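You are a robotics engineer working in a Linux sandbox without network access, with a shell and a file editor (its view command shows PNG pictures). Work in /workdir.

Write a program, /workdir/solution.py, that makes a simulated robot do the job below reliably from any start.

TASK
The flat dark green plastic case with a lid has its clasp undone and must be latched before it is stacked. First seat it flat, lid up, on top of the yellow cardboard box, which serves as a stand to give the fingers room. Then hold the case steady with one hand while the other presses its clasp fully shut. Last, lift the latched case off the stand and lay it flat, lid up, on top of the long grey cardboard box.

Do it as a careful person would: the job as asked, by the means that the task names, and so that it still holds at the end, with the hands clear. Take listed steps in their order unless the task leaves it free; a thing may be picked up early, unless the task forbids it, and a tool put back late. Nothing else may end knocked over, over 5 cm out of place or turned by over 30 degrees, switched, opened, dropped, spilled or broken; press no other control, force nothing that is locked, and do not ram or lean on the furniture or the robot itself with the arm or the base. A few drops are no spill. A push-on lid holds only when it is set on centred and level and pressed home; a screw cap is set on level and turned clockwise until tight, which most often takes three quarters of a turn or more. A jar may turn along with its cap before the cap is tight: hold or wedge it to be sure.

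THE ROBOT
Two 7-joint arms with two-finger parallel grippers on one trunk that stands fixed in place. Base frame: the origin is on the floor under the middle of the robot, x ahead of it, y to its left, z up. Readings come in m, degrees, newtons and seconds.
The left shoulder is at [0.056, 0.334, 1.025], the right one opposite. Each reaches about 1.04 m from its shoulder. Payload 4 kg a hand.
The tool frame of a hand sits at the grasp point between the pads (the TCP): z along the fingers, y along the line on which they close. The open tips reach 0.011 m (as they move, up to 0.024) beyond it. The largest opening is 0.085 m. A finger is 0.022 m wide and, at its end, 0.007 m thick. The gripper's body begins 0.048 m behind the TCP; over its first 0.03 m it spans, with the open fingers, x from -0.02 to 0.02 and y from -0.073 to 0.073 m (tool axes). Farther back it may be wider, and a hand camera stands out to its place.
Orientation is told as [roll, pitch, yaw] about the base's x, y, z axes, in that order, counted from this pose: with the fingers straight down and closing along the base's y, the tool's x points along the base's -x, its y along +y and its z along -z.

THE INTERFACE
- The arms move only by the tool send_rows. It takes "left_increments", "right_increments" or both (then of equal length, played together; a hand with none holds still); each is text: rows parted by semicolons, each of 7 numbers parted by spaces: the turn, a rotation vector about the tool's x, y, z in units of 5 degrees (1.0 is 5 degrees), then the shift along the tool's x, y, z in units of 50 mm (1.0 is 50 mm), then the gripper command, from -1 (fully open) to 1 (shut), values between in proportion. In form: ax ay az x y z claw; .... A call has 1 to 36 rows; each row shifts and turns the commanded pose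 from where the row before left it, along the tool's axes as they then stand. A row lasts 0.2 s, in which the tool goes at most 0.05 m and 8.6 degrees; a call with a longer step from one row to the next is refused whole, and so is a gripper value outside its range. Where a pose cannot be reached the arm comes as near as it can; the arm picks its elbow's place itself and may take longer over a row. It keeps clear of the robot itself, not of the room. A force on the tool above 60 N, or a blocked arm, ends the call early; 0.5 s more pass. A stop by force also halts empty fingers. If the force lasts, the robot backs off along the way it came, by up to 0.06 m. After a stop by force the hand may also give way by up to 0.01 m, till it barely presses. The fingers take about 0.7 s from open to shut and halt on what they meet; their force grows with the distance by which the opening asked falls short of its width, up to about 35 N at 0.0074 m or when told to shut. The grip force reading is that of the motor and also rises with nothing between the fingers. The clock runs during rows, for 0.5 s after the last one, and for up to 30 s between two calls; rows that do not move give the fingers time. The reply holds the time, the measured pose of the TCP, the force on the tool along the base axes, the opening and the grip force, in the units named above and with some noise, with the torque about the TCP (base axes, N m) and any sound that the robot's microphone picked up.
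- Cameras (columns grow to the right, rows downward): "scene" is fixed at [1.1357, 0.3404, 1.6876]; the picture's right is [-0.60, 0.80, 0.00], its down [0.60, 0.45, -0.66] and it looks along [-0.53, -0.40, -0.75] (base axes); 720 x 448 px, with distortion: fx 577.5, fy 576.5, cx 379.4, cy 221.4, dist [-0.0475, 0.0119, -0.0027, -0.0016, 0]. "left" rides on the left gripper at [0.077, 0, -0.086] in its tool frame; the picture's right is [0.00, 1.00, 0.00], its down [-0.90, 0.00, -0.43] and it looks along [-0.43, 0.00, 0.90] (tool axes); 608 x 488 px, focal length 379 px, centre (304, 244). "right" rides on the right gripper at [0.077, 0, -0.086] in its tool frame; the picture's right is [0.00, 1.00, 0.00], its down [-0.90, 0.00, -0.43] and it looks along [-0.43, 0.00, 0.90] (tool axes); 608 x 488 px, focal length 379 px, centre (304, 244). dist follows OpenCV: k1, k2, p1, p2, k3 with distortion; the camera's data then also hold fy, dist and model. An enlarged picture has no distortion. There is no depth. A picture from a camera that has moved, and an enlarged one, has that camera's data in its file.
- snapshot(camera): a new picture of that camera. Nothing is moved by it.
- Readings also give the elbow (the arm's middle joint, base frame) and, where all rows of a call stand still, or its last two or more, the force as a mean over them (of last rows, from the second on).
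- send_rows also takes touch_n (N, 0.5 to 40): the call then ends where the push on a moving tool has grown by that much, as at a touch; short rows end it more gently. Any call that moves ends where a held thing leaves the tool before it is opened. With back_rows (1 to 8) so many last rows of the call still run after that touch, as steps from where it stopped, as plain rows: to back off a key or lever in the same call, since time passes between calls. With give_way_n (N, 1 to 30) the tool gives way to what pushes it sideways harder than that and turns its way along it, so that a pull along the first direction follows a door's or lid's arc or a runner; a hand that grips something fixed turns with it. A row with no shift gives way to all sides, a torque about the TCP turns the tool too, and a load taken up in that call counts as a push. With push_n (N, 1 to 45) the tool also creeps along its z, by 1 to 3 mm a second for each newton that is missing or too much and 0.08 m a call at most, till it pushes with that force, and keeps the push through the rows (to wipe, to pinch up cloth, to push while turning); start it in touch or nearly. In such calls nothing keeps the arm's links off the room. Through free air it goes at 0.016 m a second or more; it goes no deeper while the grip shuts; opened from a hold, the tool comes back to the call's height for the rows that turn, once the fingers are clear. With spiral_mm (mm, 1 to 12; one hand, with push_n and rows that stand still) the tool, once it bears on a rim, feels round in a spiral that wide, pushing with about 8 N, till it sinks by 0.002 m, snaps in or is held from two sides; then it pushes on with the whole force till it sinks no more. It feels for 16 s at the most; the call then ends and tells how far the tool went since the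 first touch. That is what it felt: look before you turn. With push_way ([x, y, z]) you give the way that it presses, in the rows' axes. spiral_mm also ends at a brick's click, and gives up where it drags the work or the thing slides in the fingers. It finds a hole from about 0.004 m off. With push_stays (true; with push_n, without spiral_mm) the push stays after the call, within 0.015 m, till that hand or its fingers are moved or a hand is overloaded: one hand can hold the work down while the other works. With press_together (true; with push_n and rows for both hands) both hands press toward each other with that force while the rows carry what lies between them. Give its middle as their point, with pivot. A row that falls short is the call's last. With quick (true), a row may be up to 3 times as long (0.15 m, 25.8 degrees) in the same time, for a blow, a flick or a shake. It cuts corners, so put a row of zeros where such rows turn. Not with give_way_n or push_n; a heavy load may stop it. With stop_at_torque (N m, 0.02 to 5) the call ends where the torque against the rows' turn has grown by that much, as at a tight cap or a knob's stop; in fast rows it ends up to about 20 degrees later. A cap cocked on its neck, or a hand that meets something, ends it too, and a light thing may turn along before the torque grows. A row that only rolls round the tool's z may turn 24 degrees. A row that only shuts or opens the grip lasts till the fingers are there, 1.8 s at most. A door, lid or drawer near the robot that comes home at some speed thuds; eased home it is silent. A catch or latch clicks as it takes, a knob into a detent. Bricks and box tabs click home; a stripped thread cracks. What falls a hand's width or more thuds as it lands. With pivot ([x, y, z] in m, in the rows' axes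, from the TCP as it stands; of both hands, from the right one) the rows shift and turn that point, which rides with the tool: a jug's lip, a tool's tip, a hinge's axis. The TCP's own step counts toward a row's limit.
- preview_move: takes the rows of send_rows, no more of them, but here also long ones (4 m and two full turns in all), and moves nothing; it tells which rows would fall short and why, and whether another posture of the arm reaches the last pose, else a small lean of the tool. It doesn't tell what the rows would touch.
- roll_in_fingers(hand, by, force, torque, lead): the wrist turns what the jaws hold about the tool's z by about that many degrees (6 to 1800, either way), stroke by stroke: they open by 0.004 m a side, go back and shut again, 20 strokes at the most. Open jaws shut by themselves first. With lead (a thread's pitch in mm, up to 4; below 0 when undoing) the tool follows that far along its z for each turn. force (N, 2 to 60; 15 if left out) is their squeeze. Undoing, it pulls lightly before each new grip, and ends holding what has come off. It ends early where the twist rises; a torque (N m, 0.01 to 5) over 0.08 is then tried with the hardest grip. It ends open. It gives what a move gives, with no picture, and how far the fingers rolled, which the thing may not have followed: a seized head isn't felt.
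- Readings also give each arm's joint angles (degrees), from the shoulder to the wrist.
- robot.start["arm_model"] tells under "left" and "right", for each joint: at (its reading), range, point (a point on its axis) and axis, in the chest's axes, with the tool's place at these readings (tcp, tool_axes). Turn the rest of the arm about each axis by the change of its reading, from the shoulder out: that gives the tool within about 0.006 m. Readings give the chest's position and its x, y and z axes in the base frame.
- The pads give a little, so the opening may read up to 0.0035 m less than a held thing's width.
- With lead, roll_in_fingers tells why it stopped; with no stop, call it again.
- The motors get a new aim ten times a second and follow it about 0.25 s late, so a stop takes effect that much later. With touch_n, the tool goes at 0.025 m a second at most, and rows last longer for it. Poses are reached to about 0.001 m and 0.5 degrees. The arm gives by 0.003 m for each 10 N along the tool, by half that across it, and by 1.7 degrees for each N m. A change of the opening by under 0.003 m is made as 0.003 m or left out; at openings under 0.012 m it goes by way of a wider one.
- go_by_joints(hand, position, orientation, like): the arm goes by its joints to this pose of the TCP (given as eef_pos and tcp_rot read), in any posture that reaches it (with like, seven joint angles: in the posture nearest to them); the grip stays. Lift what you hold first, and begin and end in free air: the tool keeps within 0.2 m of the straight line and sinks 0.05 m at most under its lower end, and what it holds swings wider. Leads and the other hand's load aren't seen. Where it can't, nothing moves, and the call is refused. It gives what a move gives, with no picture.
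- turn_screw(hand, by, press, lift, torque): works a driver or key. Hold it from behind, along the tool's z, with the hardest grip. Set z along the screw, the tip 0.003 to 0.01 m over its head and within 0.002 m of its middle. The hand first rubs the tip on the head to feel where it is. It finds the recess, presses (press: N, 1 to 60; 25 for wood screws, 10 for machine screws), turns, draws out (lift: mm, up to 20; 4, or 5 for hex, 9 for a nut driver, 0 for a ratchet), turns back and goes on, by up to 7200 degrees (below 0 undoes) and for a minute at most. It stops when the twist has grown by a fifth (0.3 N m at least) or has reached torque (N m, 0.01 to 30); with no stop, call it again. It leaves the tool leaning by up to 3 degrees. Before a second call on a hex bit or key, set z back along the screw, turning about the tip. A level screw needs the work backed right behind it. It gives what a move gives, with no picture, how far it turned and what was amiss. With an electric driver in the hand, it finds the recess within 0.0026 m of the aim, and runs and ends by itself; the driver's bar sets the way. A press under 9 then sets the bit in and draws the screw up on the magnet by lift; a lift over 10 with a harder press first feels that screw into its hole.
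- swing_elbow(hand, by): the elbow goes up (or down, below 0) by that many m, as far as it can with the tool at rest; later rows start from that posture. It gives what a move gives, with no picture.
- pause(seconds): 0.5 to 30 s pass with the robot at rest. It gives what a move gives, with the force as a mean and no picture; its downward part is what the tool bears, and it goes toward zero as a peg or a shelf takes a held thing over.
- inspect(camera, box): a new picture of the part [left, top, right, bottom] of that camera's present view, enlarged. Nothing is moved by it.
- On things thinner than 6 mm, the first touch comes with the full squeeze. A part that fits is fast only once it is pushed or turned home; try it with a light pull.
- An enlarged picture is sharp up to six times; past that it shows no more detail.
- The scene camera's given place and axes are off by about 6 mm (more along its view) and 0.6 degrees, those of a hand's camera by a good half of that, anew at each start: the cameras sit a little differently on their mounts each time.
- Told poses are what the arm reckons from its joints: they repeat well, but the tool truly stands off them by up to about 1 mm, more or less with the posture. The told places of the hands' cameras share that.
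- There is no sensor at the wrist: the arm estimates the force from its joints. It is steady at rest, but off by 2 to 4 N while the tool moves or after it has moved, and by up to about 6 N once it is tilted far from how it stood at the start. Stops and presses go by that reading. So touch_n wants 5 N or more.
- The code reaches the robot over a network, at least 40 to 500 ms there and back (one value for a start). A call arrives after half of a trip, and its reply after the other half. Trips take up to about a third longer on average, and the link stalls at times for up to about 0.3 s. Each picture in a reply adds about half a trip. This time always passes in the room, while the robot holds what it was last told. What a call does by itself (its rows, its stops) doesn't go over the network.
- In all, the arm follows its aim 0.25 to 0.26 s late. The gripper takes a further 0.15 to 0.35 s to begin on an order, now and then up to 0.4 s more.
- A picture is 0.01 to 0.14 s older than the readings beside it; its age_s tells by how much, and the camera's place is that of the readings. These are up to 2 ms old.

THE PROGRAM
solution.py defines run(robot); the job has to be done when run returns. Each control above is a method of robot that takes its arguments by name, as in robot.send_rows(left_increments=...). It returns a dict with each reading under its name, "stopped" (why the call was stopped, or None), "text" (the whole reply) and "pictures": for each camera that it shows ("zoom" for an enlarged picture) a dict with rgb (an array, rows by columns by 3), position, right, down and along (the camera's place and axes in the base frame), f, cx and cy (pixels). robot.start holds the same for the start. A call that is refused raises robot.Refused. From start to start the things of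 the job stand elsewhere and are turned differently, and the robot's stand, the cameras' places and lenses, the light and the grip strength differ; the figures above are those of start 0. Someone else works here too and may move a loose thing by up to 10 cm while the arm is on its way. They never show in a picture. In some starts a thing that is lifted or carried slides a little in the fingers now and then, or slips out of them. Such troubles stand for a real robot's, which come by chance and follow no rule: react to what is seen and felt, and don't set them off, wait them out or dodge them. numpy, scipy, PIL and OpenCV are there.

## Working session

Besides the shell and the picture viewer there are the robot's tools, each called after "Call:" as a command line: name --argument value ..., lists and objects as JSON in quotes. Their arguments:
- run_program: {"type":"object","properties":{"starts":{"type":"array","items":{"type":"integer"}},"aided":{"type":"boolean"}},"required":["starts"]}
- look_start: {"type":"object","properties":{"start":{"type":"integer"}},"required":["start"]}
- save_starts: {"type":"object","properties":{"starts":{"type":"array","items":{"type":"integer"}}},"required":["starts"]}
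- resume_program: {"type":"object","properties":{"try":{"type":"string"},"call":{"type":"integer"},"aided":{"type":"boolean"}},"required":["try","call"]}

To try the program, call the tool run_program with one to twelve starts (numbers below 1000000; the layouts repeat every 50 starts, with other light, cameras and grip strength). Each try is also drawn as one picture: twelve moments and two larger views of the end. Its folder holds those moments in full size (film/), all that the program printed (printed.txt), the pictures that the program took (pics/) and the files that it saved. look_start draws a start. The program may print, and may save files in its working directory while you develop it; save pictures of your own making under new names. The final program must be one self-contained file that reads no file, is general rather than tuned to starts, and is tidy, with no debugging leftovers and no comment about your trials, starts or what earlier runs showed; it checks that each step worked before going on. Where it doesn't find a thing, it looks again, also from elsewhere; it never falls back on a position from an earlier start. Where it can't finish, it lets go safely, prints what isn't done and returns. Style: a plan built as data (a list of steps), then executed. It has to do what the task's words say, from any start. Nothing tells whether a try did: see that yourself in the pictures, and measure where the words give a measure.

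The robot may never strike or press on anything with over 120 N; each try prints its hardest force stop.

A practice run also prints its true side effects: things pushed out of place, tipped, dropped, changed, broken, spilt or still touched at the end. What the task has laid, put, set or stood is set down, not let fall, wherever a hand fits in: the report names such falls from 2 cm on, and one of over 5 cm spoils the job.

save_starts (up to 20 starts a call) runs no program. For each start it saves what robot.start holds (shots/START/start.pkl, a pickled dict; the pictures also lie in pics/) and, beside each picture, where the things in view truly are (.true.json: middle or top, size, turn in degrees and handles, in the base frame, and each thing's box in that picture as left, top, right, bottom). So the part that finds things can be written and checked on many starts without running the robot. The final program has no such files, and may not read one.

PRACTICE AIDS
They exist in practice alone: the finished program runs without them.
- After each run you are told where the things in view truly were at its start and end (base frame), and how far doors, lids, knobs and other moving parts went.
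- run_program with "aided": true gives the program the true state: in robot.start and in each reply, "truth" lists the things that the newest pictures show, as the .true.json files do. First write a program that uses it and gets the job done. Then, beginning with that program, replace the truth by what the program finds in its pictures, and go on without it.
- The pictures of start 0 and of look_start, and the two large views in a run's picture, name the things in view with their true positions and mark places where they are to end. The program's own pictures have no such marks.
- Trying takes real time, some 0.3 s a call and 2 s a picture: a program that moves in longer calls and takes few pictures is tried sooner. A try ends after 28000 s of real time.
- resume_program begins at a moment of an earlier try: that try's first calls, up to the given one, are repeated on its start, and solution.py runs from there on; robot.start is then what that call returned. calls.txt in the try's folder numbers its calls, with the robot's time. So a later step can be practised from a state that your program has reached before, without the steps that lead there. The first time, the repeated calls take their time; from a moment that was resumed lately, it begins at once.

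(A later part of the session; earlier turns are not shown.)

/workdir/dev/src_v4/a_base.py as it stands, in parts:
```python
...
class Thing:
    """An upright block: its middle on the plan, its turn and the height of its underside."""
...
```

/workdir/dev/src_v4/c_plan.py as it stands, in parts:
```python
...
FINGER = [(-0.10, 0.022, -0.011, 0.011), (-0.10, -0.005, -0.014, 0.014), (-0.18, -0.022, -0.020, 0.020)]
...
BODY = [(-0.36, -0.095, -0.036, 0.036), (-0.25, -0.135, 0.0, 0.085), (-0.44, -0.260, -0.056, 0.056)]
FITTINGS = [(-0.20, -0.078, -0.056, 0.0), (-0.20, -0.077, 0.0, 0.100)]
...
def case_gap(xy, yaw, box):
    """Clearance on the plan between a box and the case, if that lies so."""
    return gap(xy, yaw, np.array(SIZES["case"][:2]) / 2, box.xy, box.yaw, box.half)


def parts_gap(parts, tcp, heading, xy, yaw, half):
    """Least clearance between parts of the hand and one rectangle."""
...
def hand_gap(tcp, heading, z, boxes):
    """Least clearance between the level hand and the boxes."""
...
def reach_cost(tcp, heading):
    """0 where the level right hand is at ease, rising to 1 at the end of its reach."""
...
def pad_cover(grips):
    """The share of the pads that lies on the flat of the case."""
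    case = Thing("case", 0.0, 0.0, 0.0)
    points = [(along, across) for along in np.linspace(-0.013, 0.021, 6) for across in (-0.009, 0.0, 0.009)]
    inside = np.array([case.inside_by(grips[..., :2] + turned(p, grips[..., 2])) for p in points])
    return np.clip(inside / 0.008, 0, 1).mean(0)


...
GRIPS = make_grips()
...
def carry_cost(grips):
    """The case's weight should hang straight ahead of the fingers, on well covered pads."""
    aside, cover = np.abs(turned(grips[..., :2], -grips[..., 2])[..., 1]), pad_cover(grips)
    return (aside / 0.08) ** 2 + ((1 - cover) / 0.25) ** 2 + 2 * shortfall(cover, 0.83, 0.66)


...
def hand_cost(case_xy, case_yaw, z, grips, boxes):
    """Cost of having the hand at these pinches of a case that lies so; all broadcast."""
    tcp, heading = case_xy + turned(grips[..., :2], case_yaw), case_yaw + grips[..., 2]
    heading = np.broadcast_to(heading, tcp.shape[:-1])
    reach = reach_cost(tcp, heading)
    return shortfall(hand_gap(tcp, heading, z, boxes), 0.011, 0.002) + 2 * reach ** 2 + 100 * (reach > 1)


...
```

Call:
run_program --starts '[30,31,32,33,34,35,36,37,38,39]'

```text
start 30: the program ran to its end; ended at 173 s after 94 calls; force stops 0; side effects: none; picture: runs/042_start30/film.png
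truly, at the start (base frame, m): green parts case middle [0.719, 0.265, 0.93], turned -90.0 degrees; chipboard screw box middle [0.715, -0.047, 0.89], turned -171.0 degrees; green case clasp middle [0.655, 0.265, 0.949], turned to 70.0 degrees (shut 0.0, open 80.0); wire wool box middle [0.629, -0.218, 0.891], turned 77.0 degrees; green case lid middle [0.72, 0.265, 0.95], turned to -0.0 degrees (shut 0.0, open 170.0); coach bolt box middle [0.68, 0.285, 0.887], turned -90.0 degrees
truly, at the end (base frame, m): green parts case middle [0.621, -0.216, 0.937], turned 170.0 degrees; chipboard screw box middle [0.715, -0.047, 0.89], turned -171.0 degrees; green case clasp middle [0.63, -0.162, 0.947], turned to -0.0 degrees (shut 0.0, open 80.0); wire wool box middle [0.629, -0.218, 0.891], turned 77.0 degrees; green case lid middle [0.621, -0.217, 0.957], turned to -0.0 degrees (shut 0.0, open 170.0)
truly, parts that move: green case clasp turns from 0 (shut) to 80 (open) degrees: 70 at the start, -0 to 70 on the way, -0 at the end; green case lid turns from 0 (shut) to 170 (open) degrees: -0 at the start, -0 to -0 on the way, -0 at the end; bracket bolt turns from 0 (shut) to 200 (open) degrees: 0 at the start, 0 to 0 on the way, 0 at the end; started nail slides from 0 (shut) to 24 (open) mm: 0 at the start, 0 to 0 on the way, 0 at the end; left workbench drawer slides from 0 (shut) to 544 (open) mm: 0 at the start, 0 to 0 on the way, 0 at the end; ultrasonic bath power button slides from 0 (shut) to 2 (open) mm: -0 at the start, -0 to -0 on the way, -0 at the end; started screw turns from 0 (shut) to 1656 (open) degrees: 0 at the start, 0 to 0 on the way, 0 at the end; right workbench drawer slides from 0 (shut) to 544 (open) mm: 0 at the start, 0 to 0 on the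 way, 0 at the end
Done: the latched case lies on the grey box.

start 31: the program ran to its end; ended at 181 s after 91 calls; force stops 0; side effects: none; picture: runs/042_start31/film.png
truly, at the start (base frame, m): green parts case middle [0.669, 0.215, 0.93], turned -90.0 degrees; chipboard screw box middle [0.694, -0.044, 0.89], turned -51.0 degrees; green case clasp middle [0.605, 0.215, 0.949], turned to 70.0 degrees (shut 0.0, open 80.0); wire wool box middle [0.646, -0.37, 0.891], turned 106.0 degrees; green case lid middle [0.67, 0.215, 0.95], turned to -0.0 degrees (shut 0.0, open 170.0); coach bolt box middle [0.63, 0.235, 0.887], turned -90.0 degrees; big nut middle [0.6, 0.53, 0.864], turned -50.0 degrees; wire brush middle [0.806, 0.32, 0.88], turned -88.0 degrees; long bolt middle [0.642, 0.581, 0.865], turned 20.0 degrees; big nut middle [0.692, 0.555, 0.864], turned -70.0 degrees
truly, at the end (base frame, m): green parts case middle [0.637, -0.37, 0.937], turned -165.0 degrees; chipboard screw box middle [0.694, -0.044, 0.89], turned -51.0 degrees; green case clasp middle [0.623, -0.317, 0.947], turned to -0.0 degrees (shut 0.0, open 80.0); wire wool box middle [0.646, -0.37, 0.891], turned 106.0 degrees; green case lid middle [0.637, -0.372, 0.957], turned to -0.0 degrees (shut 0.0, open 170.0); spent battery tub middle [0.71, -0.69, 0.895], turned -90.0 degrees; cross screwdriver middle [0.825, -0.33, 0.875], turned 98.0 degrees; sanding block middle [0.865, -0.525, 0.875], turned -114.0 degrees; hammer middle [0.848, -0.04, 0.876], turned -93.0 degrees
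truly, parts that move: green case clasp turns from 0 (shut) to 80 (open) degrees: 70 at the start, -0 to 70 on the way, -0 at the end; green case lid turns from 0 (shut) to 170 (open) degrees: -0 at the start, -0 to -0 on the way, -0 at the end; bracket bolt turns from 0 (shut) to 200 (open) degrees: 0 at the start, 0 to 0 on the way, 0 at the end; started nail slides from 0 (shut) to 24 (open) mm: 0 at the start, 0 to 0 on the way, 0 at the end; ultrasonic bath power button slides from 0 (shut) to 2 (open) mm: -0 at the start, -0 to -0 on the way, -0 at the end; ultrasonic bath timer knob turns from 0 (shut) to 270 (open) degrees: 0 at the start, 0 to 0 on the way, 0 at the end; started screw turns from 0 (shut) to 1656 (open) degrees: 0 at the start, 0 to 0 on the way, 0 at the end; right workbench drawer slides from 0 (shut) to 544 (open) mm: 0 at the start, 0 to 0 on the way, 0 at the end
Done: the latched case lies on the grey box.

start 32: the program ran to its end; ended at 172 s after 92 calls; force stops 0; side effects: none; picture: runs/042_start32/film.png
truly, at the start (base frame, m): green parts case middle [0.719, 0.265, 0.93], turned -90.0 degrees; chipboard screw box middle [0.665, 0.095, 0.89], turned 15.0 degrees; green case clasp middle [0.655, 0.265, 0.949], turned to 70.0 degrees (shut 0.0, open 80.0); wire wool box middle [0.702, -0.358, 0.891], turned -137.0 degrees; coach bolt box middle [0.68, 0.285, 0.887], turned -90.0 degrees; green case lid middle [0.72, 0.265, 0.95], turned to -0.0 degrees (shut 0.0, open 170.0); big nut middle [0.65, 0.58, 0.864], turned -50.0 degrees
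truly, at the end (base frame, m): green parts case middle [0.702, -0.351, 0.937], turned 132.0 degrees; chipboard screw box middle [0.665, 0.095, 0.89], turned 15.0 degrees; green case clasp middle [0.742, -0.313, 0.947], turned to 0.0 degrees (shut 0.0, open 80.0); wire wool box middle [0.702, -0.358, 0.891], turned -137.0 degrees; green case lid middle [0.701, -0.351, 0.957], turned to -0.0 degrees (shut 0.0, open 170.0); cross screwdriver middle [0.875, -0.28, 0.875], turned 98.0 degrees; hammer middle [0.898, 0.01, 0.876], turned -93.0 degrees; sanding block middle [0.915, -0.475, 0.875], turned -114.0 degrees; spent battery tub middle [0.76, -0.64, 0.895], turned -90.0 degrees
truly, parts that move: green case clasp turns from 0 (shut) to 80 (open) degrees: 70 at the start, 0 to 70 on the way, 0 at the end; green case lid turns from 0 (shut) to 170 (open) degrees: -0 at the start, -0 to -0 on the way, -0 at the end; bracket bolt turns from 0 (shut) to 200 (open) degrees: 0 at the start, 0 to 0 on the way, 0 at the end; started nail slides from 0 (shut) to 24 (open) mm: 0 at the start, 0 to 0 on the way, 0 at the end; left workbench drawer slides from 0 (shut) to 544 (open) mm: 0 at the start, 0 to 0 on the way, 0 at the end; started screw turns from 0 (shut) to 1656 (open) degrees: 0 at the start, 0 to 0 on the way, 0 at the end; ultrasonic bath power button slides from 0 (shut) to 2 (open) mm: -0 at the start, -0 to -0 on the way, -0 at the end; right workbench drawer slides from 0 (shut) to 544 (open) mm: 0 at the start, 0 to 0 on the way, 0 at the end
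Done: the latched case lies on the grey box.

start 33: the program ran to its end; ended at 173 s after 95 calls; force stops 0; side effects: none; picture: runs/042_start33/film.png
truly, at the start (base frame, m): green parts case middle [0.719, 0.165, 0.93], turned -90.0 degrees; chipboard screw box middle [0.7, -0.088, 0.89], turned -160.0 degrees; green case clasp middle [0.655, 0.165, 0.949], turned to 70.0 degrees (shut 0.0, open 80.0); wire wool box middle [0.697, -0.445, 0.891], turned -125.0 degrees; coach bolt box middle [0.68, 0.185, 0.887], turned -90.0 degrees; green case lid middle [0.72, 0.165, 0.95], turned to -0.0 degrees (shut 0.0, open 170.0); big nut middle [0.65, 0.48, 0.864], turned -50.0 degrees
truly, at the end (base frame, m): green parts case middle [0.696, -0.438, 0.937], turned 133.0 degrees; chipboard screw box middle [0.7, -0.088, 0.89], turned -160.0 degrees; green case clasp middle [0.737, -0.401, 0.947], turned to -0.0 degrees (shut 0.0, open 80.0); wire wool box middle [0.697, -0.445, 0.891], turned -125.0 degrees; green case lid middle [0.695, -0.439, 0.957], turned to -0.0 degrees (shut 0.0, open 170.0); cross screwdriver middle [0.875, -0.38, 0.875], turned 98.0 degrees; hammer middle [0.898, -0.09, 0.876], turned -93.0 degrees; sanding block middle [0.915, -0.575, 0.875], turned -114.0 degrees
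truly, parts that move: green case clasp turns from 0 (shut) to 80 (open) degrees: 70 at the start, -0 to 70 on the way, -0 at the end; green case lid turns from 0 (shut) to 170 (open) degrees: -0 at the start, -0 to -0 on the way, -0 at the end; vice jaw slides from 0 (shut) to 80 (open) mm: 0 at the start, 0 to 0 on the way, 0 at the end; bracket bolt turns from 0 (shut) to 200 (open) degrees: 0 at the start, 0 to 0 on the way, 0 at the end; left workbench drawer slides from 0 (shut) to 544 (open) mm: 0 at the start, 0 to 0 on the way, 0 at the end; started screw turns from 0 (shut) to 1656 (open) degrees: 0 at the start, 0 to 0 on the way, 0 at the end; started nail slides from 0 (shut) to 24 (open) mm: 0 at the start, 0 to 0 on the way, 0 at the end; right workbench drawer slides from 0 (shut) to 544 (open) mm: 0 at the start, 0 to 0 on the way, 0 at the end
Done: the latched case lies on the grey box.

start 34: the program ran to its end; ended at 162 s after 94 calls; force stops 0; side effects: none; picture: runs/042_start34/film.png
truly, at the start (base frame, m): green parts case middle [0.719, 0.165, 0.93], turned -90.0 degrees; chipboard screw box middle [0.65, -0.071, 0.89], turned -85.0 degrees; green case clasp middle [0.655, 0.165, 0.949], turned to 70.0 degrees (shut 0.0, open 80.0); wire wool box middle [0.667, -0.261, 0.891], turned 105.0 degrees; green case lid middle [0.72, 0.165, 0.95], turned to -0.0 degrees (shut 0.0, open 170.0); coach bolt box middle [0.68, 0.185, 0.887], turned -90.0 degrees
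truly, at the end (base frame, m): green parts case middle [0.659, -0.263, 0.937], turned -158.0 degrees; chipboard screw box middle [0.65, -0.071, 0.89], turned -85.0 degrees; green case clasp middle [0.638, -0.212, 0.947], turned to -0.0 degrees (shut 0.0, open 80.0); wire wool box middle [0.667, -0.261, 0.891], turned 105.0 degrees; green case lid middle [0.66, -0.264, 0.957], turned to -0.0 degrees (shut 0.0, open 170.0); hammer middle [0.898, -0.09, 0.876], turned -93.0 degrees; coach bolt box middle [0.68, 0.185, 0.887], turned -90.0 degrees; cross screwdriver middle [0.875, -0.38, 0.875], turned 98.0 degrees
truly, parts that move: green case clasp turns from 0 (shut) to 80 (open) degrees: 70 at the start, -0 to 70 on the way, -0 at the end; green case lid turns from 0 (shut) to 170 (open) degrees: -0 at the start, -0 to -0 on the way, -0 at the end; vice jaw slides from 0 (shut) to 80 (open) mm: 0 at the start, 0 to 0 on the way, 0 at the end; bracket bolt turns from 0 (shut) to 200 (open) degrees: 0 at the start, 0 to 0 on the way, 0 at the end; started nail slides from 0 (shut) to 24 (open) mm: 0 at the start, 0 to 0 on the way, 0 at the end; left workbench drawer slides from 0 (shut) to 544 (open) mm: 0 at the start, 0 to 0 on the way, 0 at the end; started screw turns from 0 (shut) to 1656 (open) degrees: 0 at the start, 0 to 0 on the way, 0 at the end; right workbench drawer slides from 0 (shut) to 544 (open) mm: 0 at the start, 0 to 0 on the way, 0 at the end
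Done: the latched case lies on the grey box.

start 35: the program ran to its end; ended at 152 s after 92 calls; force stops 0; side effects: none; picture: runs/042_start35/film.png
truly, at the start (base frame, m): green parts case middle [0.769, 0.265, 0.93], turned -90.0 degrees; chipboard screw box middle [0.688, 0.012, 0.89], turned 23.0 degrees; green case clasp middle [0.705, 0.265, 0.949], turned to 70.0 degrees (shut 0.0, open 80.0); wire wool box middle [0.733, -0.191, 0.891], turned 142.0 degrees; green case lid middle [0.77, 0.265, 0.95], turned to -0.0 degrees (shut 0.0, open 170.0)
truly, at the end (base frame, m): green parts case middle [0.731, -0.19, 0.937], turned -152.0 degrees; chipboard screw box middle [0.688, 0.012, 0.89], turned 23.0 degrees; green case clasp middle [0.705, -0.141, 0.947], turned to -0.0 degrees (shut 0.0, open 80.0); wire wool box middle [0.733, -0.191, 0.891], turned 142.0 degrees; green case lid middle [0.731, -0.191, 0.957], turned to -0.0 degrees (shut 0.0, open 170.0); cross screwdriver middle [0.925, -0.28, 0.875], turned 98.0 degrees; spent battery tub middle [0.81, -0.64, 0.895], turned -90.0 degrees; hammer middle [0.948, 0.01, 0.876], turned -93.0 degrees; sanding block middle [0.965, -0.475, 0.875], turned -114.0 degrees
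truly, parts that move: green case clasp turns from 0 (shut) to 80 (open) degrees: 70 at the start, -0 to 70 on the way, -0 at the end; green case lid turns from 0 (shut) to 170 (open) degrees: -0 at the start, -0 to -0 on the way, -0 at the end; bracket bolt turns from 0 (shut) to 200 (open) degrees: 0 at the start, 0 to 0 on the way, 0 at the end; started nail slides from 0 (shut) to 24 (open) mm: 0 at the start, 0 to 0 on the way, 0 at the end; left workbench drawer slides from 0 (shut) to 544 (open) mm: 0 at the start, 0 to 0 on the way, 0 at the end; started screw turns from 0 (shut) to 1656 (open) degrees: 0 at the start, 0 to 0 on the way, 0 at the end; ultrasonic bath power button slides from 0 (shut) to 2 (open) mm: -0 at the start, -0 to -0 on the way, -0 at the end; right workbench drawer slides from 0 (shut) to 544 (open) mm: 0 at the start, 0 to 0 on the way, 0 at the end
Done: the latched case lies on the grey box.

start 36: the program ran to its end; ended at 162 s after 96 calls; force stops 0; side effects: none; picture: runs/042_start36/film.png
truly, at the start (base frame, m): green parts case middle [0.719, 0.265, 0.93], turned -90.0 degrees; chipboard screw box middle [0.692, -0.032, 0.89], turned -120.0 degrees; green case clasp middle [0.655, 0.265, 0.949], turned to 70.0 degrees (shut 0.0, open 80.0); wire wool box middle [0.638, -0.416, 0.891], turned -114.0 degrees; green case lid middle [0.72, 0.265, 0.95], turned to -0.0 degrees (shut 0.0, open 170.0); coach bolt box middle [0.68, 0.285, 0.887], turned -90.0 degrees; big nut middle [0.65, 0.58, 0.864], turned -50.0 degrees
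truly, at the end (base frame, m): green parts case middle [0.635, -0.41, 0.937], turned 135.0 degrees; chipboard screw box middle [0.692, -0.032, 0.89], turned -120.0 degrees; green case clasp middle [0.673, -0.371, 0.947], turned to -0.0 degrees (shut 0.0, open 80.0); wire wool box middle [0.638, -0.416, 0.891], turned -114.0 degrees; green case lid middle [0.634, -0.411, 0.957], turned to -0.0 degrees (shut 0.0, open 170.0); cross screwdriver middle [0.875, -0.28, 0.875], turned 98.0 degrees; spent battery tub middle [0.76, -0.64, 0.895], turned -90.0 degrees
truly, parts that move: green case clasp turns from 0 (shut) to 80 (open) degrees: 70 at the start, -0 to 70 on the way, -0 at the end; green case lid turns from 0 (shut) to 170 (open) degrees: -0 at the start, -0 to -0 on the way, -0 at the end; bracket bolt turns from 0 (shut) to 200 (open) degrees: 0 at the start, 0 to 0 on the way, 0 at the end; started nail slides from 0 (shut) to 24 (open) mm: 0 at the start, 0 to 0 on the way, 0 at the end; left workbench drawer slides from 0 (shut) to 544 (open) mm: 0 at the start, 0 to 0 on the way, 0 at the end; started screw turns from 0 (shut) to 1656 (open) degrees: 0 at the start, 0 to 0 on the way, 0 at the end; ultrasonic bath power button slides from 0 (shut) to 2 (open) mm: -0 at the start, -0 to -0 on the way, -0 at the end; right workbench drawer slides from 0 (shut) to 544 (open) mm: 0 at the start, 0 to 0 on the way, 0 at the end
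Done: the latched case lies on the grey box.

start 37: the program ran to its end; ended at 164 s after 94 calls; force stops 0; side effects: none; picture: runs/042_start37/film.png
truly, at the start (base frame, m): green parts case middle [0.719, 0.265, 0.93], turned -90.0 degrees; chipboard screw box middle [0.72, 0.037, 0.89], turned 94.0 degrees; green case clasp middle [0.655, 0.265, 0.949], turned to 70.0 degrees (shut 0.0, open 80.0); wire wool box middle [0.671, -0.336, 0.891], turned 159.0 degrees; green case lid middle [0.72, 0.265, 0.95], turned to -0.0 degrees (shut 0.0, open 170.0); coach bolt box middle [0.68, 0.285, 0.887], turned -90.0 degrees
truly, at the end (base frame, m): green parts case middle [0.668, -0.339, 0.937], turned -88.0 degrees; chipboard screw box middle [0.72, 0.037, 0.89], turned 94.0 degrees; green case clasp middle [0.614, -0.341, 0.947], turned to -0.0 degrees (shut 0.0, open 80.0); wire wool box middle [0.671, -0.336, 0.891], turned 159.0 degrees; green case lid middle [0.67, -0.339, 0.957], turned to -0.0 degrees (shut 0.0, open 170.0); spent battery tub middle [0.76, -0.64, 0.895], turned -90.0 degrees; sanding block middle [0.915, -0.475, 0.875], turned -114.0 degrees; cross screwdriver middle [0.875, -0.28, 0.875], turned 98.0 degrees; paint brush middle [0.94, -0.65, 0.868], turned 13.0 degrees
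truly, parts that move: green case clasp turns from 0 (shut) to 80 (open) degrees: 70 at the start, -0 to 70 on the way, -0 at the end; green case lid turns from 0 (shut) to 170 (open) degrees: -0 at the start, -0 to -0 on the way, -0 at the end; bracket bolt turns from 0 (shut) to 200 (open) degrees: 0 at the start, 0 to 0 on the way, 0 at the end; started nail slides from 0 (shut) to 24 (open) mm: 0 at the start, 0 to 0 on the way, 0 at the end; left workbench drawer slides from 0 (shut) to 544 (open) mm: 0 at the start, 0 to 0 on the way, 0 at the end; ultrasonic bath power button slides from 0 (shut) to 2 (open) mm: -0 at the start, -0 to -0 on the way, -0 at the end; ultrasonic bath timer knob turns from 0 (shut) to 270 (open) degrees: 0 at the start, 0 to 0 on the way, 0 at the end; started screw turns from 0 (shut) to 1656 (open) degrees: 0 at the start, 0 to 0 on the way, 0 at the end
Done: the latched case lies on the grey box.

start 38: the program ran to its end; ended at 179 s after 94 calls; force stops 0; side effects: none; picture: runs/042_start38/film.png
truly, at the start (base frame, m): green parts case middle [0.769, 0.165, 0.93], turned -90.0 degrees; chipboard screw box middle [0.778, -0.238, 0.89], turned -111.0 degrees; green case clasp middle [0.705, 0.165, 0.949], turned to 70.0 degrees (shut 0.0, open 80.0); wire wool box middle [0.743, -0.413, 0.891], turned -19.0 degrees; coach bolt box middle [0.73, 0.185, 0.887], turned -90.0 degrees; green case lid middle [0.77, 0.165, 0.95], turned to -0.0 degrees (shut 0.0, open 170.0)
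truly, at the end (base frame, m): green parts case middle [0.742, -0.42, 0.937], turned -98.0 degrees; chipboard screw box middle [0.778, -0.238, 0.89], turned -111.0 degrees; green case clasp middle [0.687, -0.412, 0.947], turned to -0.0 degrees (shut 0.0, open 80.0); wire wool box middle [0.743, -0.413, 0.891], turned -19.0 degrees; green case lid middle [0.743, -0.42, 0.957], turned to -0.0 degrees (shut 0.0, open 170.0); spent battery tub middle [0.81, -0.74, 0.895], turned -90.0 degrees; sanding block middle [0.965, -0.575, 0.875], turned -114.0 degrees; cross screwdriver middle [0.925, -0.38, 0.875], turned 98.0 degrees; paint brush middle [0.99, -0.75, 0.868], turned 13.0 degrees; hammer middle [0.948, -0.09, 0.876], turned -93.0 degrees
truly, parts that move: green case clasp turns from 0 (shut) to 80 (open) degrees: 70 at the start, -0 to 70 on the way, -0 at the end; green case lid turns from 0 (shut) to 170 (open) degrees: -0 at the start, -0 to -0 on the way, -0 at the end; vice jaw slides from 0 (shut) to 80 (open) mm: 0 at the start, 0 to 0 on the way, 0 at the end; bracket bolt turns from 0 (shut) to 200 (open) degrees: 0 at the start, 0 to 0 on the way, 0 at the end; started nail slides from 0 (shut) to 24 (open) mm: 0 at the start, 0 to 0 on the way, 0 at the end; ultrasonic bath power button slides from 0 (shut) to 2 (open) mm: -0 at the start, -0 to -0 on the way, -0 at the end; left workbench drawer slides from 0 (shut) to 544 (open) mm: 0 at the start, 0 to 0 on the way, 0 at the end; ultrasonic bath timer knob turns from 0 (shut) to 270 (open) degrees: 0 at the start, 0 to 0 on the way, 0 at the end
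Done: the latched case lies on the grey box.

start 39: the program ran to its end; ended at 107 s after 49 calls; force stops 0; side effects: none; picture: runs/042_start39/film.png
truly, at the start (base frame, m): green parts case middle [0.669, 0.215, 0.93], turned -90.0 degrees; chipboard screw box middle [0.584, 0.043, 0.89], turned 85.0 degrees; green case clasp middle [0.605, 0.215, 0.949], turned to 70.0 degrees (shut 0.0, open 80.0); wire wool box middle [0.634, -0.277, 0.891], turned 158.0 degrees; green case lid middle [0.67, 0.215, 0.95], turned to -0.0 degrees (shut 0.0, open 170.0); coach bolt box middle [0.63, 0.235, 0.887], turned -90.0 degrees
truly, at the end (base frame, m): green parts case middle [0.669, 0.215, 0.93], turned -90.0 degrees; chipboard screw box middle [0.584, 0.043, 0.89], turned 85.0 degrees; green case clasp middle [0.605, 0.215, 0.949], turned to 70.0 degrees (shut 0.0, open 80.0); wire wool box middle [0.634, -0.277, 0.891], turned 158.0 degrees; green case lid middle [0.67, 0.215, 0.95], turned to -0.0 degrees (shut 0.0, open 170.0); coach bolt box middle [0.63, 0.235, 0.887], turned -90.0 degrees; wire brush middle [0.806, 0.32, 0.88], turned -88.0 degrees; big nut middle [0.6, 0.53, 0.864], turned -50.0 degrees; big nut middle [0.71, 0.535, 0.864], turned -90.0 degrees; big nut middle [0.692, 0.555, 0.864], turned -70.0 degrees; long bolt middle [0.642, 0.581, 0.865], turned 20.0 degrees; long bolt middle [0.748, 0.567, 0.865], turned -98.0 degrees; cross screwdriver middle [0.825, -0.33, 0.875], turned 98.0 degrees; long bolt middle [0.697, 0.618, 0.865], turned -138.0 degrees; long bolt middle [0.782, 0.598, 0.865], turned -76.0 degrees; steel plate middle [0.92, 0.39, 0.863], turned -81.0 degrees
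truly, parts that move: green case clasp turns from 0 (shut) to 80 (open) degrees: 70 at the start, 70 to 70 on the way, 70 at the end; green case lid turns from 0 (shut) to 170 (open) degrees: -0 at the start, -0 to -0 on the way, -0 at the end
Trying to seat the case on the yellow box: there is no room for the fingers at the case.
Trying to seat the case on the yellow box: there is no room for the fingers at the case.
Trying to seat the case on the yellow box: there is no room for the fingers at the case.
Trying to seat the case on the yellow box: there is no room for the fingers at the case.
Not done: seat the case on the yellow box; latch the clasp; lay the case on the grey box.
```

View /workdir/runs/042_start39/film.png

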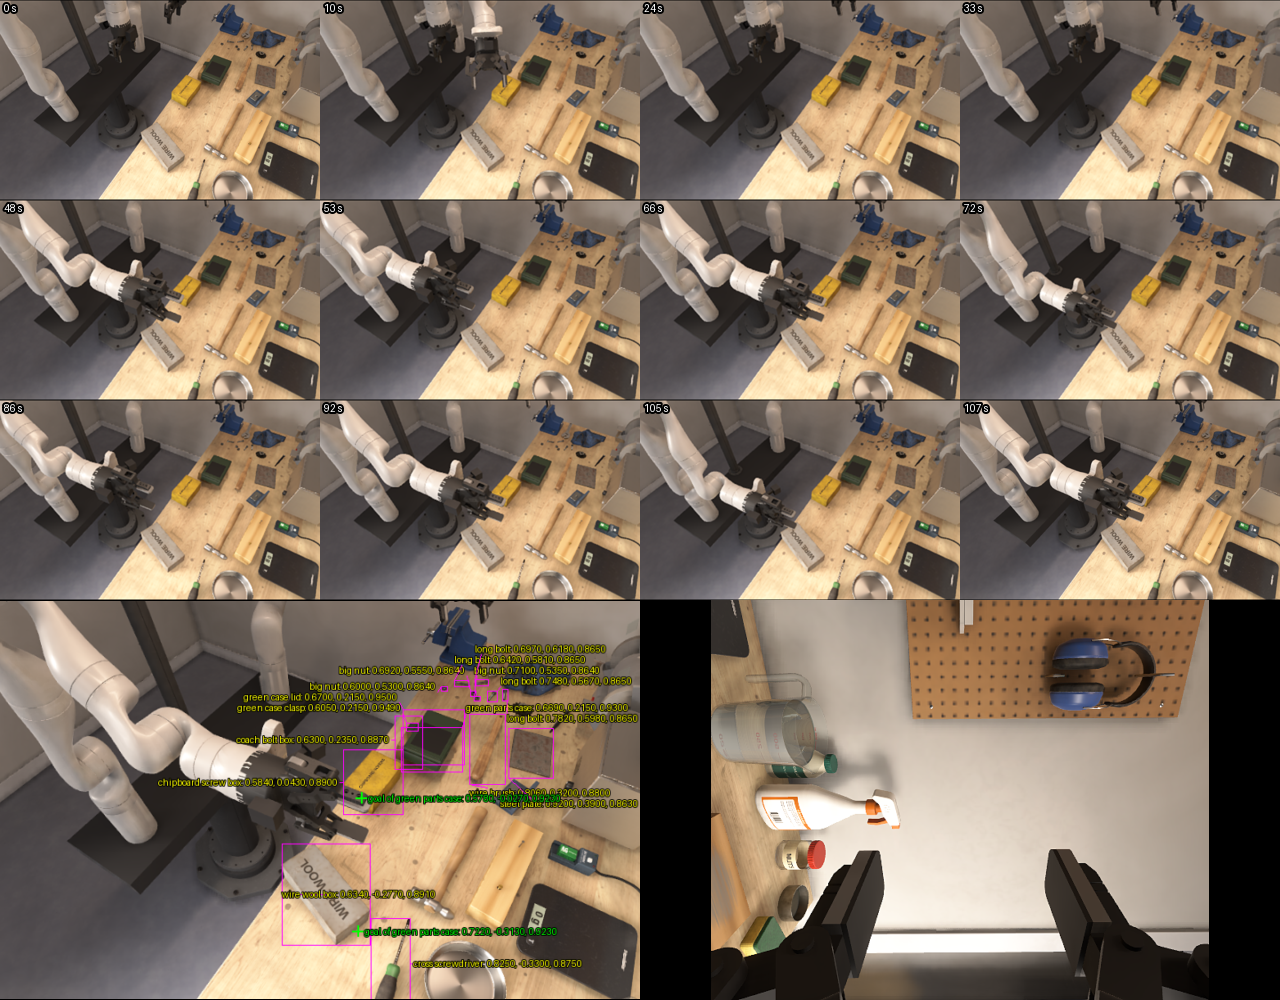

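```bash
cd /workdir && cat dev/t3.py; ls dev; ls runs/042_start39/pics | head -30
```

```text
import sys,time; sys.path.insert(0,'dev')
exec(open('src/a_base.py').read()+open('src/b_motion.py').read()+open('src/c_plan.py').read())
from truths import layout
def info(c,g,B):
    tcp=c.xy+turned(g[:2],c.yaw); h=np.array(c.yaw+g[2])
    return f'g({g[0]*1e3:3.0f},{g[1]*1e3:3.0f},{g[2]:4.0f}) c{pad_cover(g)*100:3.0f} th{h:4.0f} gap{hand_gap(tcp,h,c.foot+.02,B)*1e3:3.0f} r{reach_cost(tcp,h):.1f}'
def synth(i):
    r=np.random.default_rng(i)
    while True:
        o=r.uniform(-.05,.05,2); c=np.array([.72,.215])+o
        y=Thing('yellow',*(o+[r.uniform(.635,.76),r.uniform(-.145,.035)]),r.uniform(-90,90))
        g=Thing('grey',*(o+[r.uniform(.63,.785),r.uniform(-.5,-.21)]),r.uniform(-90,90))
        case=Thing('case',c[0]+.001,c[1],0.,.915)
        if gap(y.xy,y.yaw,y.half,g.xy,g.yaw,g.half)>.025 and gap(y.xy,y.yaw,y.half,case.xy,0,case.half)>.038:
            return dict(case=case,yellow=y,grey=g,brown=Thing('brown',c[0]-.039,c[1]+.02,90.))
a,b=int(sys.argv[1]),int(sys.argv[2]); only=len(sys.argv)>3
for i in range(a,b):
    L=layout(i,Thing) if i<30 else synth(i); B=[L[n] for n in BOXES]; t=time.time(); s=L['case']; out=f'{i:3d} '; worst=0
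    for n in range(2):
        g,c=choose_grip(s,B,carry_cost,L['yellow']); out+=info(s,g,B)
        s,c2=choose_rest(L['yellow'],B,g)
        h,c3=choose_grip(s,B,twist_cost); worst=max(worst,c,c2-c3)
        out+=f' | psi{s.yaw:4.0f} m{L["yellow"].inside_by(s.xy)*1e3:3.0f} '+info(s,g,B)[21:]+' | '+info(s,h,B)+f' lev{(abs(h[1])-.004-.4*(h[0]+.058))*1e3:3.0f} c{c3:.1f}'
        if c3<2.5 or n: break
        out+='\n  R '
    k,c4=choose_grip(s,B,carry_cost,L['grey'])
    e,c5=choose_rest(L['grey'],B,k); worst=max(worst,c4,c5)
    if not only or n or worst>2.5: print(out,'|',info(s,k,B),f'| m{L["grey"].inside_by(e.xy)*1e3:3.0f}',info(e,k,B)[21:],f'w{worst:.1f}',flush=True)
a.png
build.sh
c1.pkl
c1.py
c10.py
c11.py
c12.py
c2.pkl
c2.py
c3.py
c4.py
c5.py
c6.py
c7.py
c8.py
c9.py
data.py
e1.py
e2.py
e3.py
e4.py
e5.py
ed.py
exp_droop.py
exp_elbow.py
exp_stress.py
fault_deaf.py
fault_drop.py
fault_lean.py
fault_move.py
j1.py
j2.py
kin.py
lib0.py
log.py
m0.png
m12.png
m18.png
m24.png
m6.png
mont.py
nostop.py
proj.py
r1.py
r2.py
r3.py
r4.py
r5.py
r6.py
r7.py
r8.py
r9.py
rv.py
s1.py
s10.py
s11.pkl
s11.py
s12.py
s13.py
s2.py
s3.pkl
s3.py
s4.py
s5.py
s6.pkl
s6.py
s7.py
s8.pkl
s8.py
s9.py
src_v1
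src_v2
src_v3
src_v4
stop.py
summ.py
t1.py
t2.py
t3.py
t4.py
truths.py
v_truth.py
x1.py
x2.py
000_left.json
000_left.png
000_right.json
000_right.png
000_scene.json
000_scene.png
002_left.json
002_left.png
005_left.json
005_left.png
008_left.json
008_left.png
010_left.json
010_left.png
013_left.json
013_left.png
020_left.json
020_left.png
032_left.json
032_left.png
043_left.json
043_left.png
055_left.json
055_left.png
```

```bash
cd /workdir && cat > dev/t5.py <<'EOF'
import sys; sys.path.insert(0,'dev')
exec(open('src/a_base.py').read()+open('src/b_motion.py').read()+open('src/c_plan.py').read())
case=Thing('case',.670,.215,0.,.915); Y=Thing('yellow',.584,.043,85.); G=Thing('grey',.634,-.277,158.); Br=Thing('brown',.63,.235,90.)
B=[Y,G,Br]
tcp=case.xy+GRIPS[:,:2]; h=GRIPS[:,2]; z=case.foot+.02
def pg(parts,box): return parts_gap(parts,tcp,h,box.xy,box.yaw,box.half)
for a in np.unique(h):
    m=(h==a)&(hand_gap(tcp,h,z,[Br])>.002)
    if not m.any(): continue
    g=np.where(m,hand_gap(tcp,h,z,B),-1); i=np.argmax(g)
    print(a,m.sum(),(GRIPS[i,:2]*1e3).round(),'gap %.0f'%(g[i]*1e3),'finger %.0f'%(pg(FINGER,Y)[i]*1e3),'body',[round(pg([p],Y)[i]*1e3) for p in BODY],'fit',[round(pg([p],Y)[i]*1e3) for p in FITTINGS],'reach %.2f'%reach_cost(tcp[i],h[i]),'cover %.2f'%pad_cover(GRIPS[i]))
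EOF
python dev/t5.py; cat dev/truths.py; cat dev/kin.py
```

```text
-180.0 247 [ 44. -69.] gap 22 finger 57 body [174, 214, 339] fit [157, 156] reach 11.08 cover 0.69
-172.5 195 [ 32. -75.] gap 23 finger 49 body [166, 206, 331] fit [149, 148] reach 11.21 cover 0.70
-165.0 149 [ 36. -72.] gap 24 finger 55 body [172, 212, 337] fit [155, 154] reach 11.66 cover 0.73
-157.5 106 [ 40. -69.] gap 26 finger 62 body [179, 219, 344] fit [162, 161] reach 12.00 cover 0.70
-150.0 62 [ 44. -63.] gap 27 finger 68 body [185, 225, 350] fit [168, 167] reach 12.28 cover 0.69
-142.5 20 [44. 57.] gap 20 finger 146 body [257, 297, 422] fit [240, 239] reach 14.00 cover 0.74
-135.0 20 [44. 60.] gap 21 finger 151 body [268, 308, 433] fit [251, 250] reach 14.06 cover 0.75
-127.5 22 [44. 60.] gap 22 finger 158 body [275, 315, 440] fit [258, 257] reach 13.98 cover 0.75
-120.0 23 [44. 63.] gap 23 finger 164 body [281, 321, 446] fit [264, 263] reach 13.84 cover 0.74
-112.5 25 [44. 63.] gap 25 finger 165 body [282, 322, 447] fit [265, 264] reach 13.55 cover 0.73
-105.0 32 [44. 63.] gap 28 finger 162 body [279, 319, 444] fit [262, 261] reach 13.17 cover 0.71
-97.5 41 [44. 63.] gap 27 finger 156 body [273, 313, 438] fit [256, 255] reach 12.68 cover 0.69
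-90.0 45 [44. 60.] gap 24 finger 150 body [264, 307, 427] fit [245, 249] reach 12.04 cover 0.67
-82.5 28 [40. 69.] gap 18 finger 157 body [266, 313, 423] fit [245, 256] reach 11.49 cover 0.71
-75.0 21 [40. 69.] gap 14 finger 157 body [258, 308, 406] fit [235, 253] reach 10.74 cover 0.70
-67.5 7 [36. 72.] gap 8 finger 159 body [251, 303, 388] fit [227, 252] reach 9.92 cover 0.73
-60.0 3 [32. 75.] gap 3 finger 162 body [244, 297, 367] fit [218, 249] reach 9.04 cover 0.71
-7.5 1 [-32. -75.] gap -11 finger 12 body [6, 46, 171] fit [-11, 35] reach 0.00 cover 0.70
0.0 11 [-44. -69.] gap -5 finger 9 body [14, 57, 176] fit [-5, 29] reach 0.00 cover 0.69
7.5 13 [-44. -66.] gap -14 finger 2 body [7, 54, 164] fit [-14, 22] reach 0.00 cover 0.72
15.0 13 [-44. -66.] gap -23 finger -10 body [-1, 49, 148] fit [-23, 10] reach 0.00 cover 0.71
22.5 16 [-44. -66.] gap -34 finger -21 body [-10, 42, 127] fit [-34, -1] reach 0.00 cover 0.71
30.0 12 [-44. -69.] gap -46 finger -35 body [-21, 33, 103] fit [-46, -15] reach 0.00 cover 0.71
37.5 9 [-44. -72.] gap -58 finger -48 body [-32, 21, 85] fit [-58, -21] reach 0.00 cover 0.66
45.0 12 [-44. -72.] gap -71 finger -58 body [-45, 9, 77] fit [-71, -29] reach 0.00 cover 0.66
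52.5 27 [-44. -72.] gap -83 finger -68 body [-57, -6, 72] fit [-83, -37] reach 0.00 cover 0.66
60.0 41 [-40. -72.] gap -81 finger -80 body [-75, -25, 68] fit [-81, -50] reach 0.20 cover 0.74
67.5 56 [-24. -78.] gap -79 finger -63 body [-79, -56, 69] fit [-43, -75] reach 0.50 cover 0.68
75.0 76 [ 40. -66.] gap -63 finger 20 body [2, -47, 60] fit [38, -62] reach 0.80 cover 0.75
82.5 81 [ 40. -63.] gap -56 finger 43 body [27, -22, 68] fit [63, -37] reach 1.10 cover 0.79
90.0 89 [ 44. -60.] gap -41 finger 59 body [47, 2, 74] fit [82, -18] reach 1.40 cover 0.67
97.5 82 [ 44. -63.] gap -24 finger 64 body [60, 21, 91] fit [92, -6] reach 1.70 cover 0.69
105.0 78 [ 44. -66.] gap 8 finger 67 body [74, 42, 112] fit [102, 8] reach 2.43 cover 0.68
112.5 67 [ 44. -69.] gap 22 finger 68 body [87, 62, 146] fit [112, 22] reach 3.54 cover 0.68
120.0 50 [ 36. -78.] gap 25 finger 62 body [93, 76, 172] fit [113, 31] reach 4.43 cover 0.68
127.5 37 [ 44. -72.] gap 26 finger 70 body [113, 104, 210] fit [128, 54] reach 5.67 cover 0.66
135.0 21 [ 44. -72.] gap 28 finger 69 body [125, 125, 239] fit [136, 70] reach 6.66 cover 0.66
142.5 20 [ 44. -72.] gap 29 finger 64 body [137, 144, 265] fit [142, 87] reach 7.59 cover 0.66
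150.0 62 [ 44. -72.] gap 30 finger 58 body [147, 162, 288] fit [146, 103] reach 8.45 cover 0.66
157.5 106 [ 44. -72.] gap 29 finger 52 body [156, 179, 307] fit [150, 119] reach 9.23 cover 0.66
165.0 149 [ 44. -69.] gap 27 finger 52 body [163, 194, 322] fit [152, 134] reach 9.95 cover 0.71
172.5 195 [ 44. -69.] gap 25 finger 53 body [169, 207, 333] fit [153, 148] reach 10.56 cover 0.71
import json
def layout(i,Thing):
    th={}
    for c in ['scene','left','right']:
        for t in json.load(open(f'/workdir/shots/{i}/pics/000_{c}.true.json'))['things']: th.setdefault(t['name'],t)
    c=th['green parts case']['centre']; y=th['chipboard screw box']; g=th['wire wool box']
    return dict(case=Thing('case',c[0]+.001,c[1],0.,.915),yellow=Thing('yellow',*y['centre'][:2],y['yaw']),grey=Thing('grey',*g['centre'][:2],g['yaw']),brown=Thing('brown',c[0]-.039,c[1]+.02,90.))
import numpy as np, pickle
from scipy.spatial.transform import Rotation as Rot
from scipy.optimize import least_squares
R0=np.diag([-1.,1,-1])
def rmat(rpy): return Rot.from_euler('xyz',rpy,degrees=True).as_matrix()@R0
def level(theta,side=1): return rmat([90,0,theta-90]) if side>0 else rmat([-90,0,theta+90])
S=pickle.load(open('/workdir/shots/0/start.pkl','rb'))
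def fk(h,q):
    m=S['arm_model'][h]; R=np.eye(3); t=np.zeros(3); pts=[]
    for a,p,ax,qi in zip(m['at'],m['point'],m['axis'],q):
        p=np.array(p); pts.append(R@p+t)
        r=Rot.from_rotvec(np.array(ax)/np.linalg.norm(ax)*np.radians(qi-a)).as_matrix()
        t=t+R@(p-r@p); R=R@r
    c=np.array([0,0,1.025])
    return R@m['tcp']+t+c, R@np.array(m['tool_axes']).T, np.array(pts)+c
def ik(h,p,R,q0,w=1e-4):
    rg=np.array(S['arm_model'][h]['range'])
    def f(q):
        a,b,_=fk(h,q); return np.r_[a-p,0.3*Rot.from_matrix(b@R.T).as_rotvec(),w*np.radians(q-q0)]
    r=least_squares(f,np.clip(q0,rg[:,0]+1,rg[:,1]-1),bounds=(rg[:,0],rg[:,1])); return r.x.round(0),round(float(np.linalg.norm(r.fun[:6])),4)
if __name__=='__main__':
    print(fk('right',[68.0, 66.6, 30.9, 90.0, -45.7, -51.9, 87.5])[0], fk('left',[45.4, 52.4, 2.7, 47.9, 21.1, 59.3, -51.9])[0])
    off=np.array([0.077,0,-0.086])
    for t,az,cam in [(25.4,-90,[.6,-.05,1.3]),(25.4,-90,[.6,-.05,1.22]),(45,-30,[.55,-.05,1.3]),(50,-30,[.52,-.05,1.3]),(50,-30,[.55,.1,1.35]),(55,-20,[.55,.1,1.4]),(60,-40,[.6,-.25,1.4])]:
        R=rmat([0,t,180+az]); print(t,az,cam,ik('left',np.array(cam)-R@off,R,np.array([45,50,3,48,21,59,-50.])))
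    print(fk('right',[0]*7)[2].round(4))
```

```bash
cd /workdir && cat > dev/t6.py <<'EOF'
import sys; sys.path.insert(0,'dev')
exec(open('src/a_base.py').read()+open('src/b_motion.py').read()+open('src/c_plan.py').read())
def best(case,B,rise):
    c=hand_cost(case.xy,case.yaw,case.foot+.02+rise,GRIPS,B)+carry_cost(GRIPS); i=np.argmin(c); g=GRIPS[i]
    return c[i],f'g({g[0]*1e3:3.0f},{g[1]*1e3:3.0f},{g[2]:4.0f}) cov{pad_cover(g)*100:3.0f} gap{hand_gap(case.xy+g[:2],np.array(g[2]),case.foot+.02+rise,B)*1e3:3.0f} c{c[i]:.1f}'
def mk(c,y,g): return Thing('case',c[0]+.001,c[1],0.,.915),[Thing('yellow',*y),Thing('grey',*g),Thing('brown',c[0]-.039,c[1]+.02,90.)]
for L in [((.669,.215),(.584,.043,85),(.634,-.277,158)),((.719,.265),(.665,.095,15),(.702,-.358,-137))]:
    case,B=mk(*L); print([best(case,B,r)[1] for r in (0,.005)])
r=np.random.default_rng(0); out=[]
while len(out)<400:
    c=np.array([.719,.215])+r.choice([-.05,0,.05],2); y=(*(c+[r.uniform(-.09,.045),r.uniform(-.40,-.14)]),r.uniform(-90,90))
    case,B=mk(c,y,(.7,-.6,0))
    if case_gap(case.xy,0.,B[0])<.018: continue
    a,b=best(case,B,0),best(case,B,.005); out.append((a[0],b[0]))
    if a[0]>5: print(np.round(np.array(y)-[*c,0],3),'gap %.0f'%(1e3*case_gap(case.xy,0.,B[0])),a[1],'|',b[1])
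out=np.array(out); print([(out>t).mean(0) for t in (2.5,5,10,50)])
EOF
python dev/t6.py; cat dev/exp_droop.py | head -60
```

```text
['g(-40,-69,  -8) cov 74 gap -2 c112.8', 'g(-36,-69,   0) cov 87 gap  4 c3.4']
['g(-28,-72,   0) cov 83 gap  7 c2.0', 'g(-32,-72,   8) cov 84 gap 10 c1.1']
[ -0.081  -0.181 -77.996] gap 18 g(-32,-72,  -8) cov 81 gap -0 c108.3 | g(-28,-72,   0) cov 83 gap  7 c2.0
[-0.046 -0.159 -4.929] gap 28 g(-40,-69,   0) cov 77 gap  3 c5.5 | g(-32,-69,   8) cov 95 gap  7 c1.5
[ -0.088  -0.158 -46.888] gap 32 g(-36,-69, -15) cov 82 gap -8 c119.7 | g( 28,-72,  98) cov 82 gap  8 c110.0
[ -0.058  -0.174 -26.981] gap 37 g(-40,-69,   0) cov 77 gap  4 c5.0 | g(-28,-72,   0) cov 83 gap  7 c2.0
[ -0.083  -0.184 -18.507] gap 59 g(-32,-72,  -8) cov 81 gap  1 c107.0 | g(-28,-72,   0) cov 83 gap  7 c2.0
[-7.7000e-02 -1.7300e-01  8.2845e+01] gap 21 g(-44,-69,   0) cov 69 gap  4 c10.4 | g(-28,-72,   0) cov 83 gap  6 c2.4
[ -0.09   -0.169 -29.748] gap 47 g(-44,-63,  -8) cov 72 gap -7 c122.6 | g(-44,-69,   0) cov 69 gap  3 c10.8
[ -0.071  -0.19  -30.214] gap 56 g(-40,-69,   0) cov 77 gap  2 c6.5 | g(-32,-69,   8) cov 95 gap  7 c1.5
[ -0.084  -0.198 -32.127] gap 68 g(-32,-75,  -8) cov 70 gap  3 c10.3 | g(-36,-69,   8) cov 89 gap  7 c1.6
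[array([0.035, 0.01 ]), array([0.0225, 0.005 ]), array([0.015, 0.005]), array([0.01  , 0.0025])]

def tell(job,tag):
    r=job.hands.reading; T=true_things(r)
    if 'case' not in T: T=true_things(job.hands.robot.snapshot(camera='left'))
    c=T['case']; p,a=job.hands.pose('right')
    print(tag,r['time_s'],'z%.3f'%p[2],'w',r['right_grip_width'],'F',r['right_grip_force'],'tilt',T['tilt'],'sag%.1f'%((p[2]-.02-c.foot)*1e3),'g',(turned(p[:2]-c.xy,-c.yaw)*1e3).round(1),round(wrap(heading_of(a)-c.yaw),1))
def run(robot):
    job=Job(robot); job.survey(); h=job.hands
    job.take(carry_cost,'yellow'); tell(job,'shut')
    p=h.aim['right'][0]
    for dz in (.01,.025,.045,.07):
        h.go('right',p+dz*UP,speed=.05); robot.snapshot(camera='left'); tell(job,'up')
    for i in range(3):
        h.note(robot.pause(seconds=2)); robot.snapshot(camera='left'); tell(job,'wait')
    job.put('yellow')
```

```bash
cd /workdir && grep -H "TRUE MOVE" runs/*/printed.txt | head -30; echo; ls runs | wc -l; grep -L "FAULT" runs/*/printed.txt | xargs grep -H "seen moved" | grep -v tub | head -30; ls runs/042_start39
```

```text
runs/034_start164/printed.txt:TRUE MOVE 391.9 brown [0.733 0.291] [0.738 0.293]
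runs/035_start160/printed.txt:TRUE MOVE 131.3 brown [0.73  0.235] [0.733 0.279]
runs/036_start151/printed.txt:TRUE MOVE 217.6 grey [ 0.682 -0.495] [ 0.655 -0.512]
runs/036_start155/printed.txt:TRUE MOVE 183.4 grey [ 0.7   -0.212] [ 0.646 -0.244]
runs/039_start209/printed.txt:TRUE MOVE 275.1 yellow [ 0.693 -0.059] [ 0.698 -0.057]

167
runs/019_start128/printed.txt:seen moved 39.5 5 case [0.774 0.259] -10 -> [0.769 0.265] 0
runs/024_start2016/printed.txt:seen moved 85.8 9 case [0.67  0.215] 0 -> [0.661 0.219] 7
runs/025_start105/printed.txt:seen moved 147.5 20 case [ 0.673 -0.055] -50 -> [ 0.666 -0.116] -106
runs/025_start105/printed.txt:seen moved 161.1 21 grey [ 0.699 -0.211] 1 -> [ 0.702 -0.229] -6
runs/025_start118/printed.txt:seen moved 174.7 22 case [ 0.695 -0.054] -48 -> [ 0.709 -0.063] -56
runs/025_start118/printed.txt:seen moved 236.7 25 case [ 0.711 -0.066] -57 -> [ 0.748 -0.124] -73
runs/025_start118/printed.txt:seen moved 236.7 25 yellow [ 0.713 -0.029] 56 -> [ 0.724 -0.011] 54
runs/025_start118/printed.txt:seen moved 240.3 26 case [ 0.711 -0.066] -57 -> [ 0.748 -0.124] -73
runs/025_start118/printed.txt:seen moved 353.5 38 case [ 0.696 -0.034] -74 -> [ 0.7   -0.087] -89
runs/025_start118/printed.txt:seen moved 408.3 40 case [ 0.693 -0.108] -91 -> [ 0.661 -0.174] -131
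runs/025_start118/printed.txt:seen moved 417.2 41 yellow [ 0.724 -0.011] 54 -> [0.743 0.013] 49
runs/025_start118/printed.txt:seen moved 543.5 54 case [ 0.724 -0.012] -73 -> [ 0.728 -0.063] -88
runs/025_start118/printed.txt:seen moved 598.6 56 case [ 0.727 -0.062] -88 -> [ 0.698 -0.138] -128
runs/025_start118/printed.txt:seen moved 609.1 57 yellow [0.745 0.011] 46 -> [0.768 0.038] 42
runs/026_start1265/printed.txt:seen moved 68.0 7 brown [0.719 0.288] -80 -> [0.729 0.285] -90
runs/026_start7305/printed.txt:seen moved 39.7 5 case [ 0.99  -0.771] -149 -> [ 1.037 -0.816] -149
runs/026_start7305/printed.txt:seen moved 69.9 6 case [ 1.037 -0.816] -149 -> [ 1.091 -0.756] -155
runs/026_start7305/printed.txt:seen moved 89.9 7 case [ 1.091 -0.756] -155 -> [ 1.095 -0.665] -156
runs/026_start7305/printed.txt:seen moved 125.3 12 case [ 1.095 -0.665] -156 -> [0.72  0.265] 0
runs/026_start7305/printed.txt:seen moved 224.1 27 case [ 0.669 -0.063] -54 -> [ 0.672 -0.073] -64
runs/028_start7305/printed.txt:seen moved 103.7 11 case [0.72  0.265] 1 -> [0.709 0.126] -60
runs/031_start7305/printed.txt:seen moved 164.8 7 case [0.708 0.125] -60 -> [0.621 0.123] -76
runs/039_start209/printed.txt:seen moved 76.4 9 case [0.719 0.213] 0 -> [0.71  0.217] 7
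runs/039_start209/printed.txt:seen moved 275.1 35 case [ 0.681 -0.065] -87 -> [ 0.676 -0.087] -90
runs/039_start209/printed.txt:seen moved 398.4 50 case [ 0.686 -0.06 ] -78 -> [ 0.684 -0.073] -80
calls.txt
film
film.png
pics
printed.txt
solution.py
```

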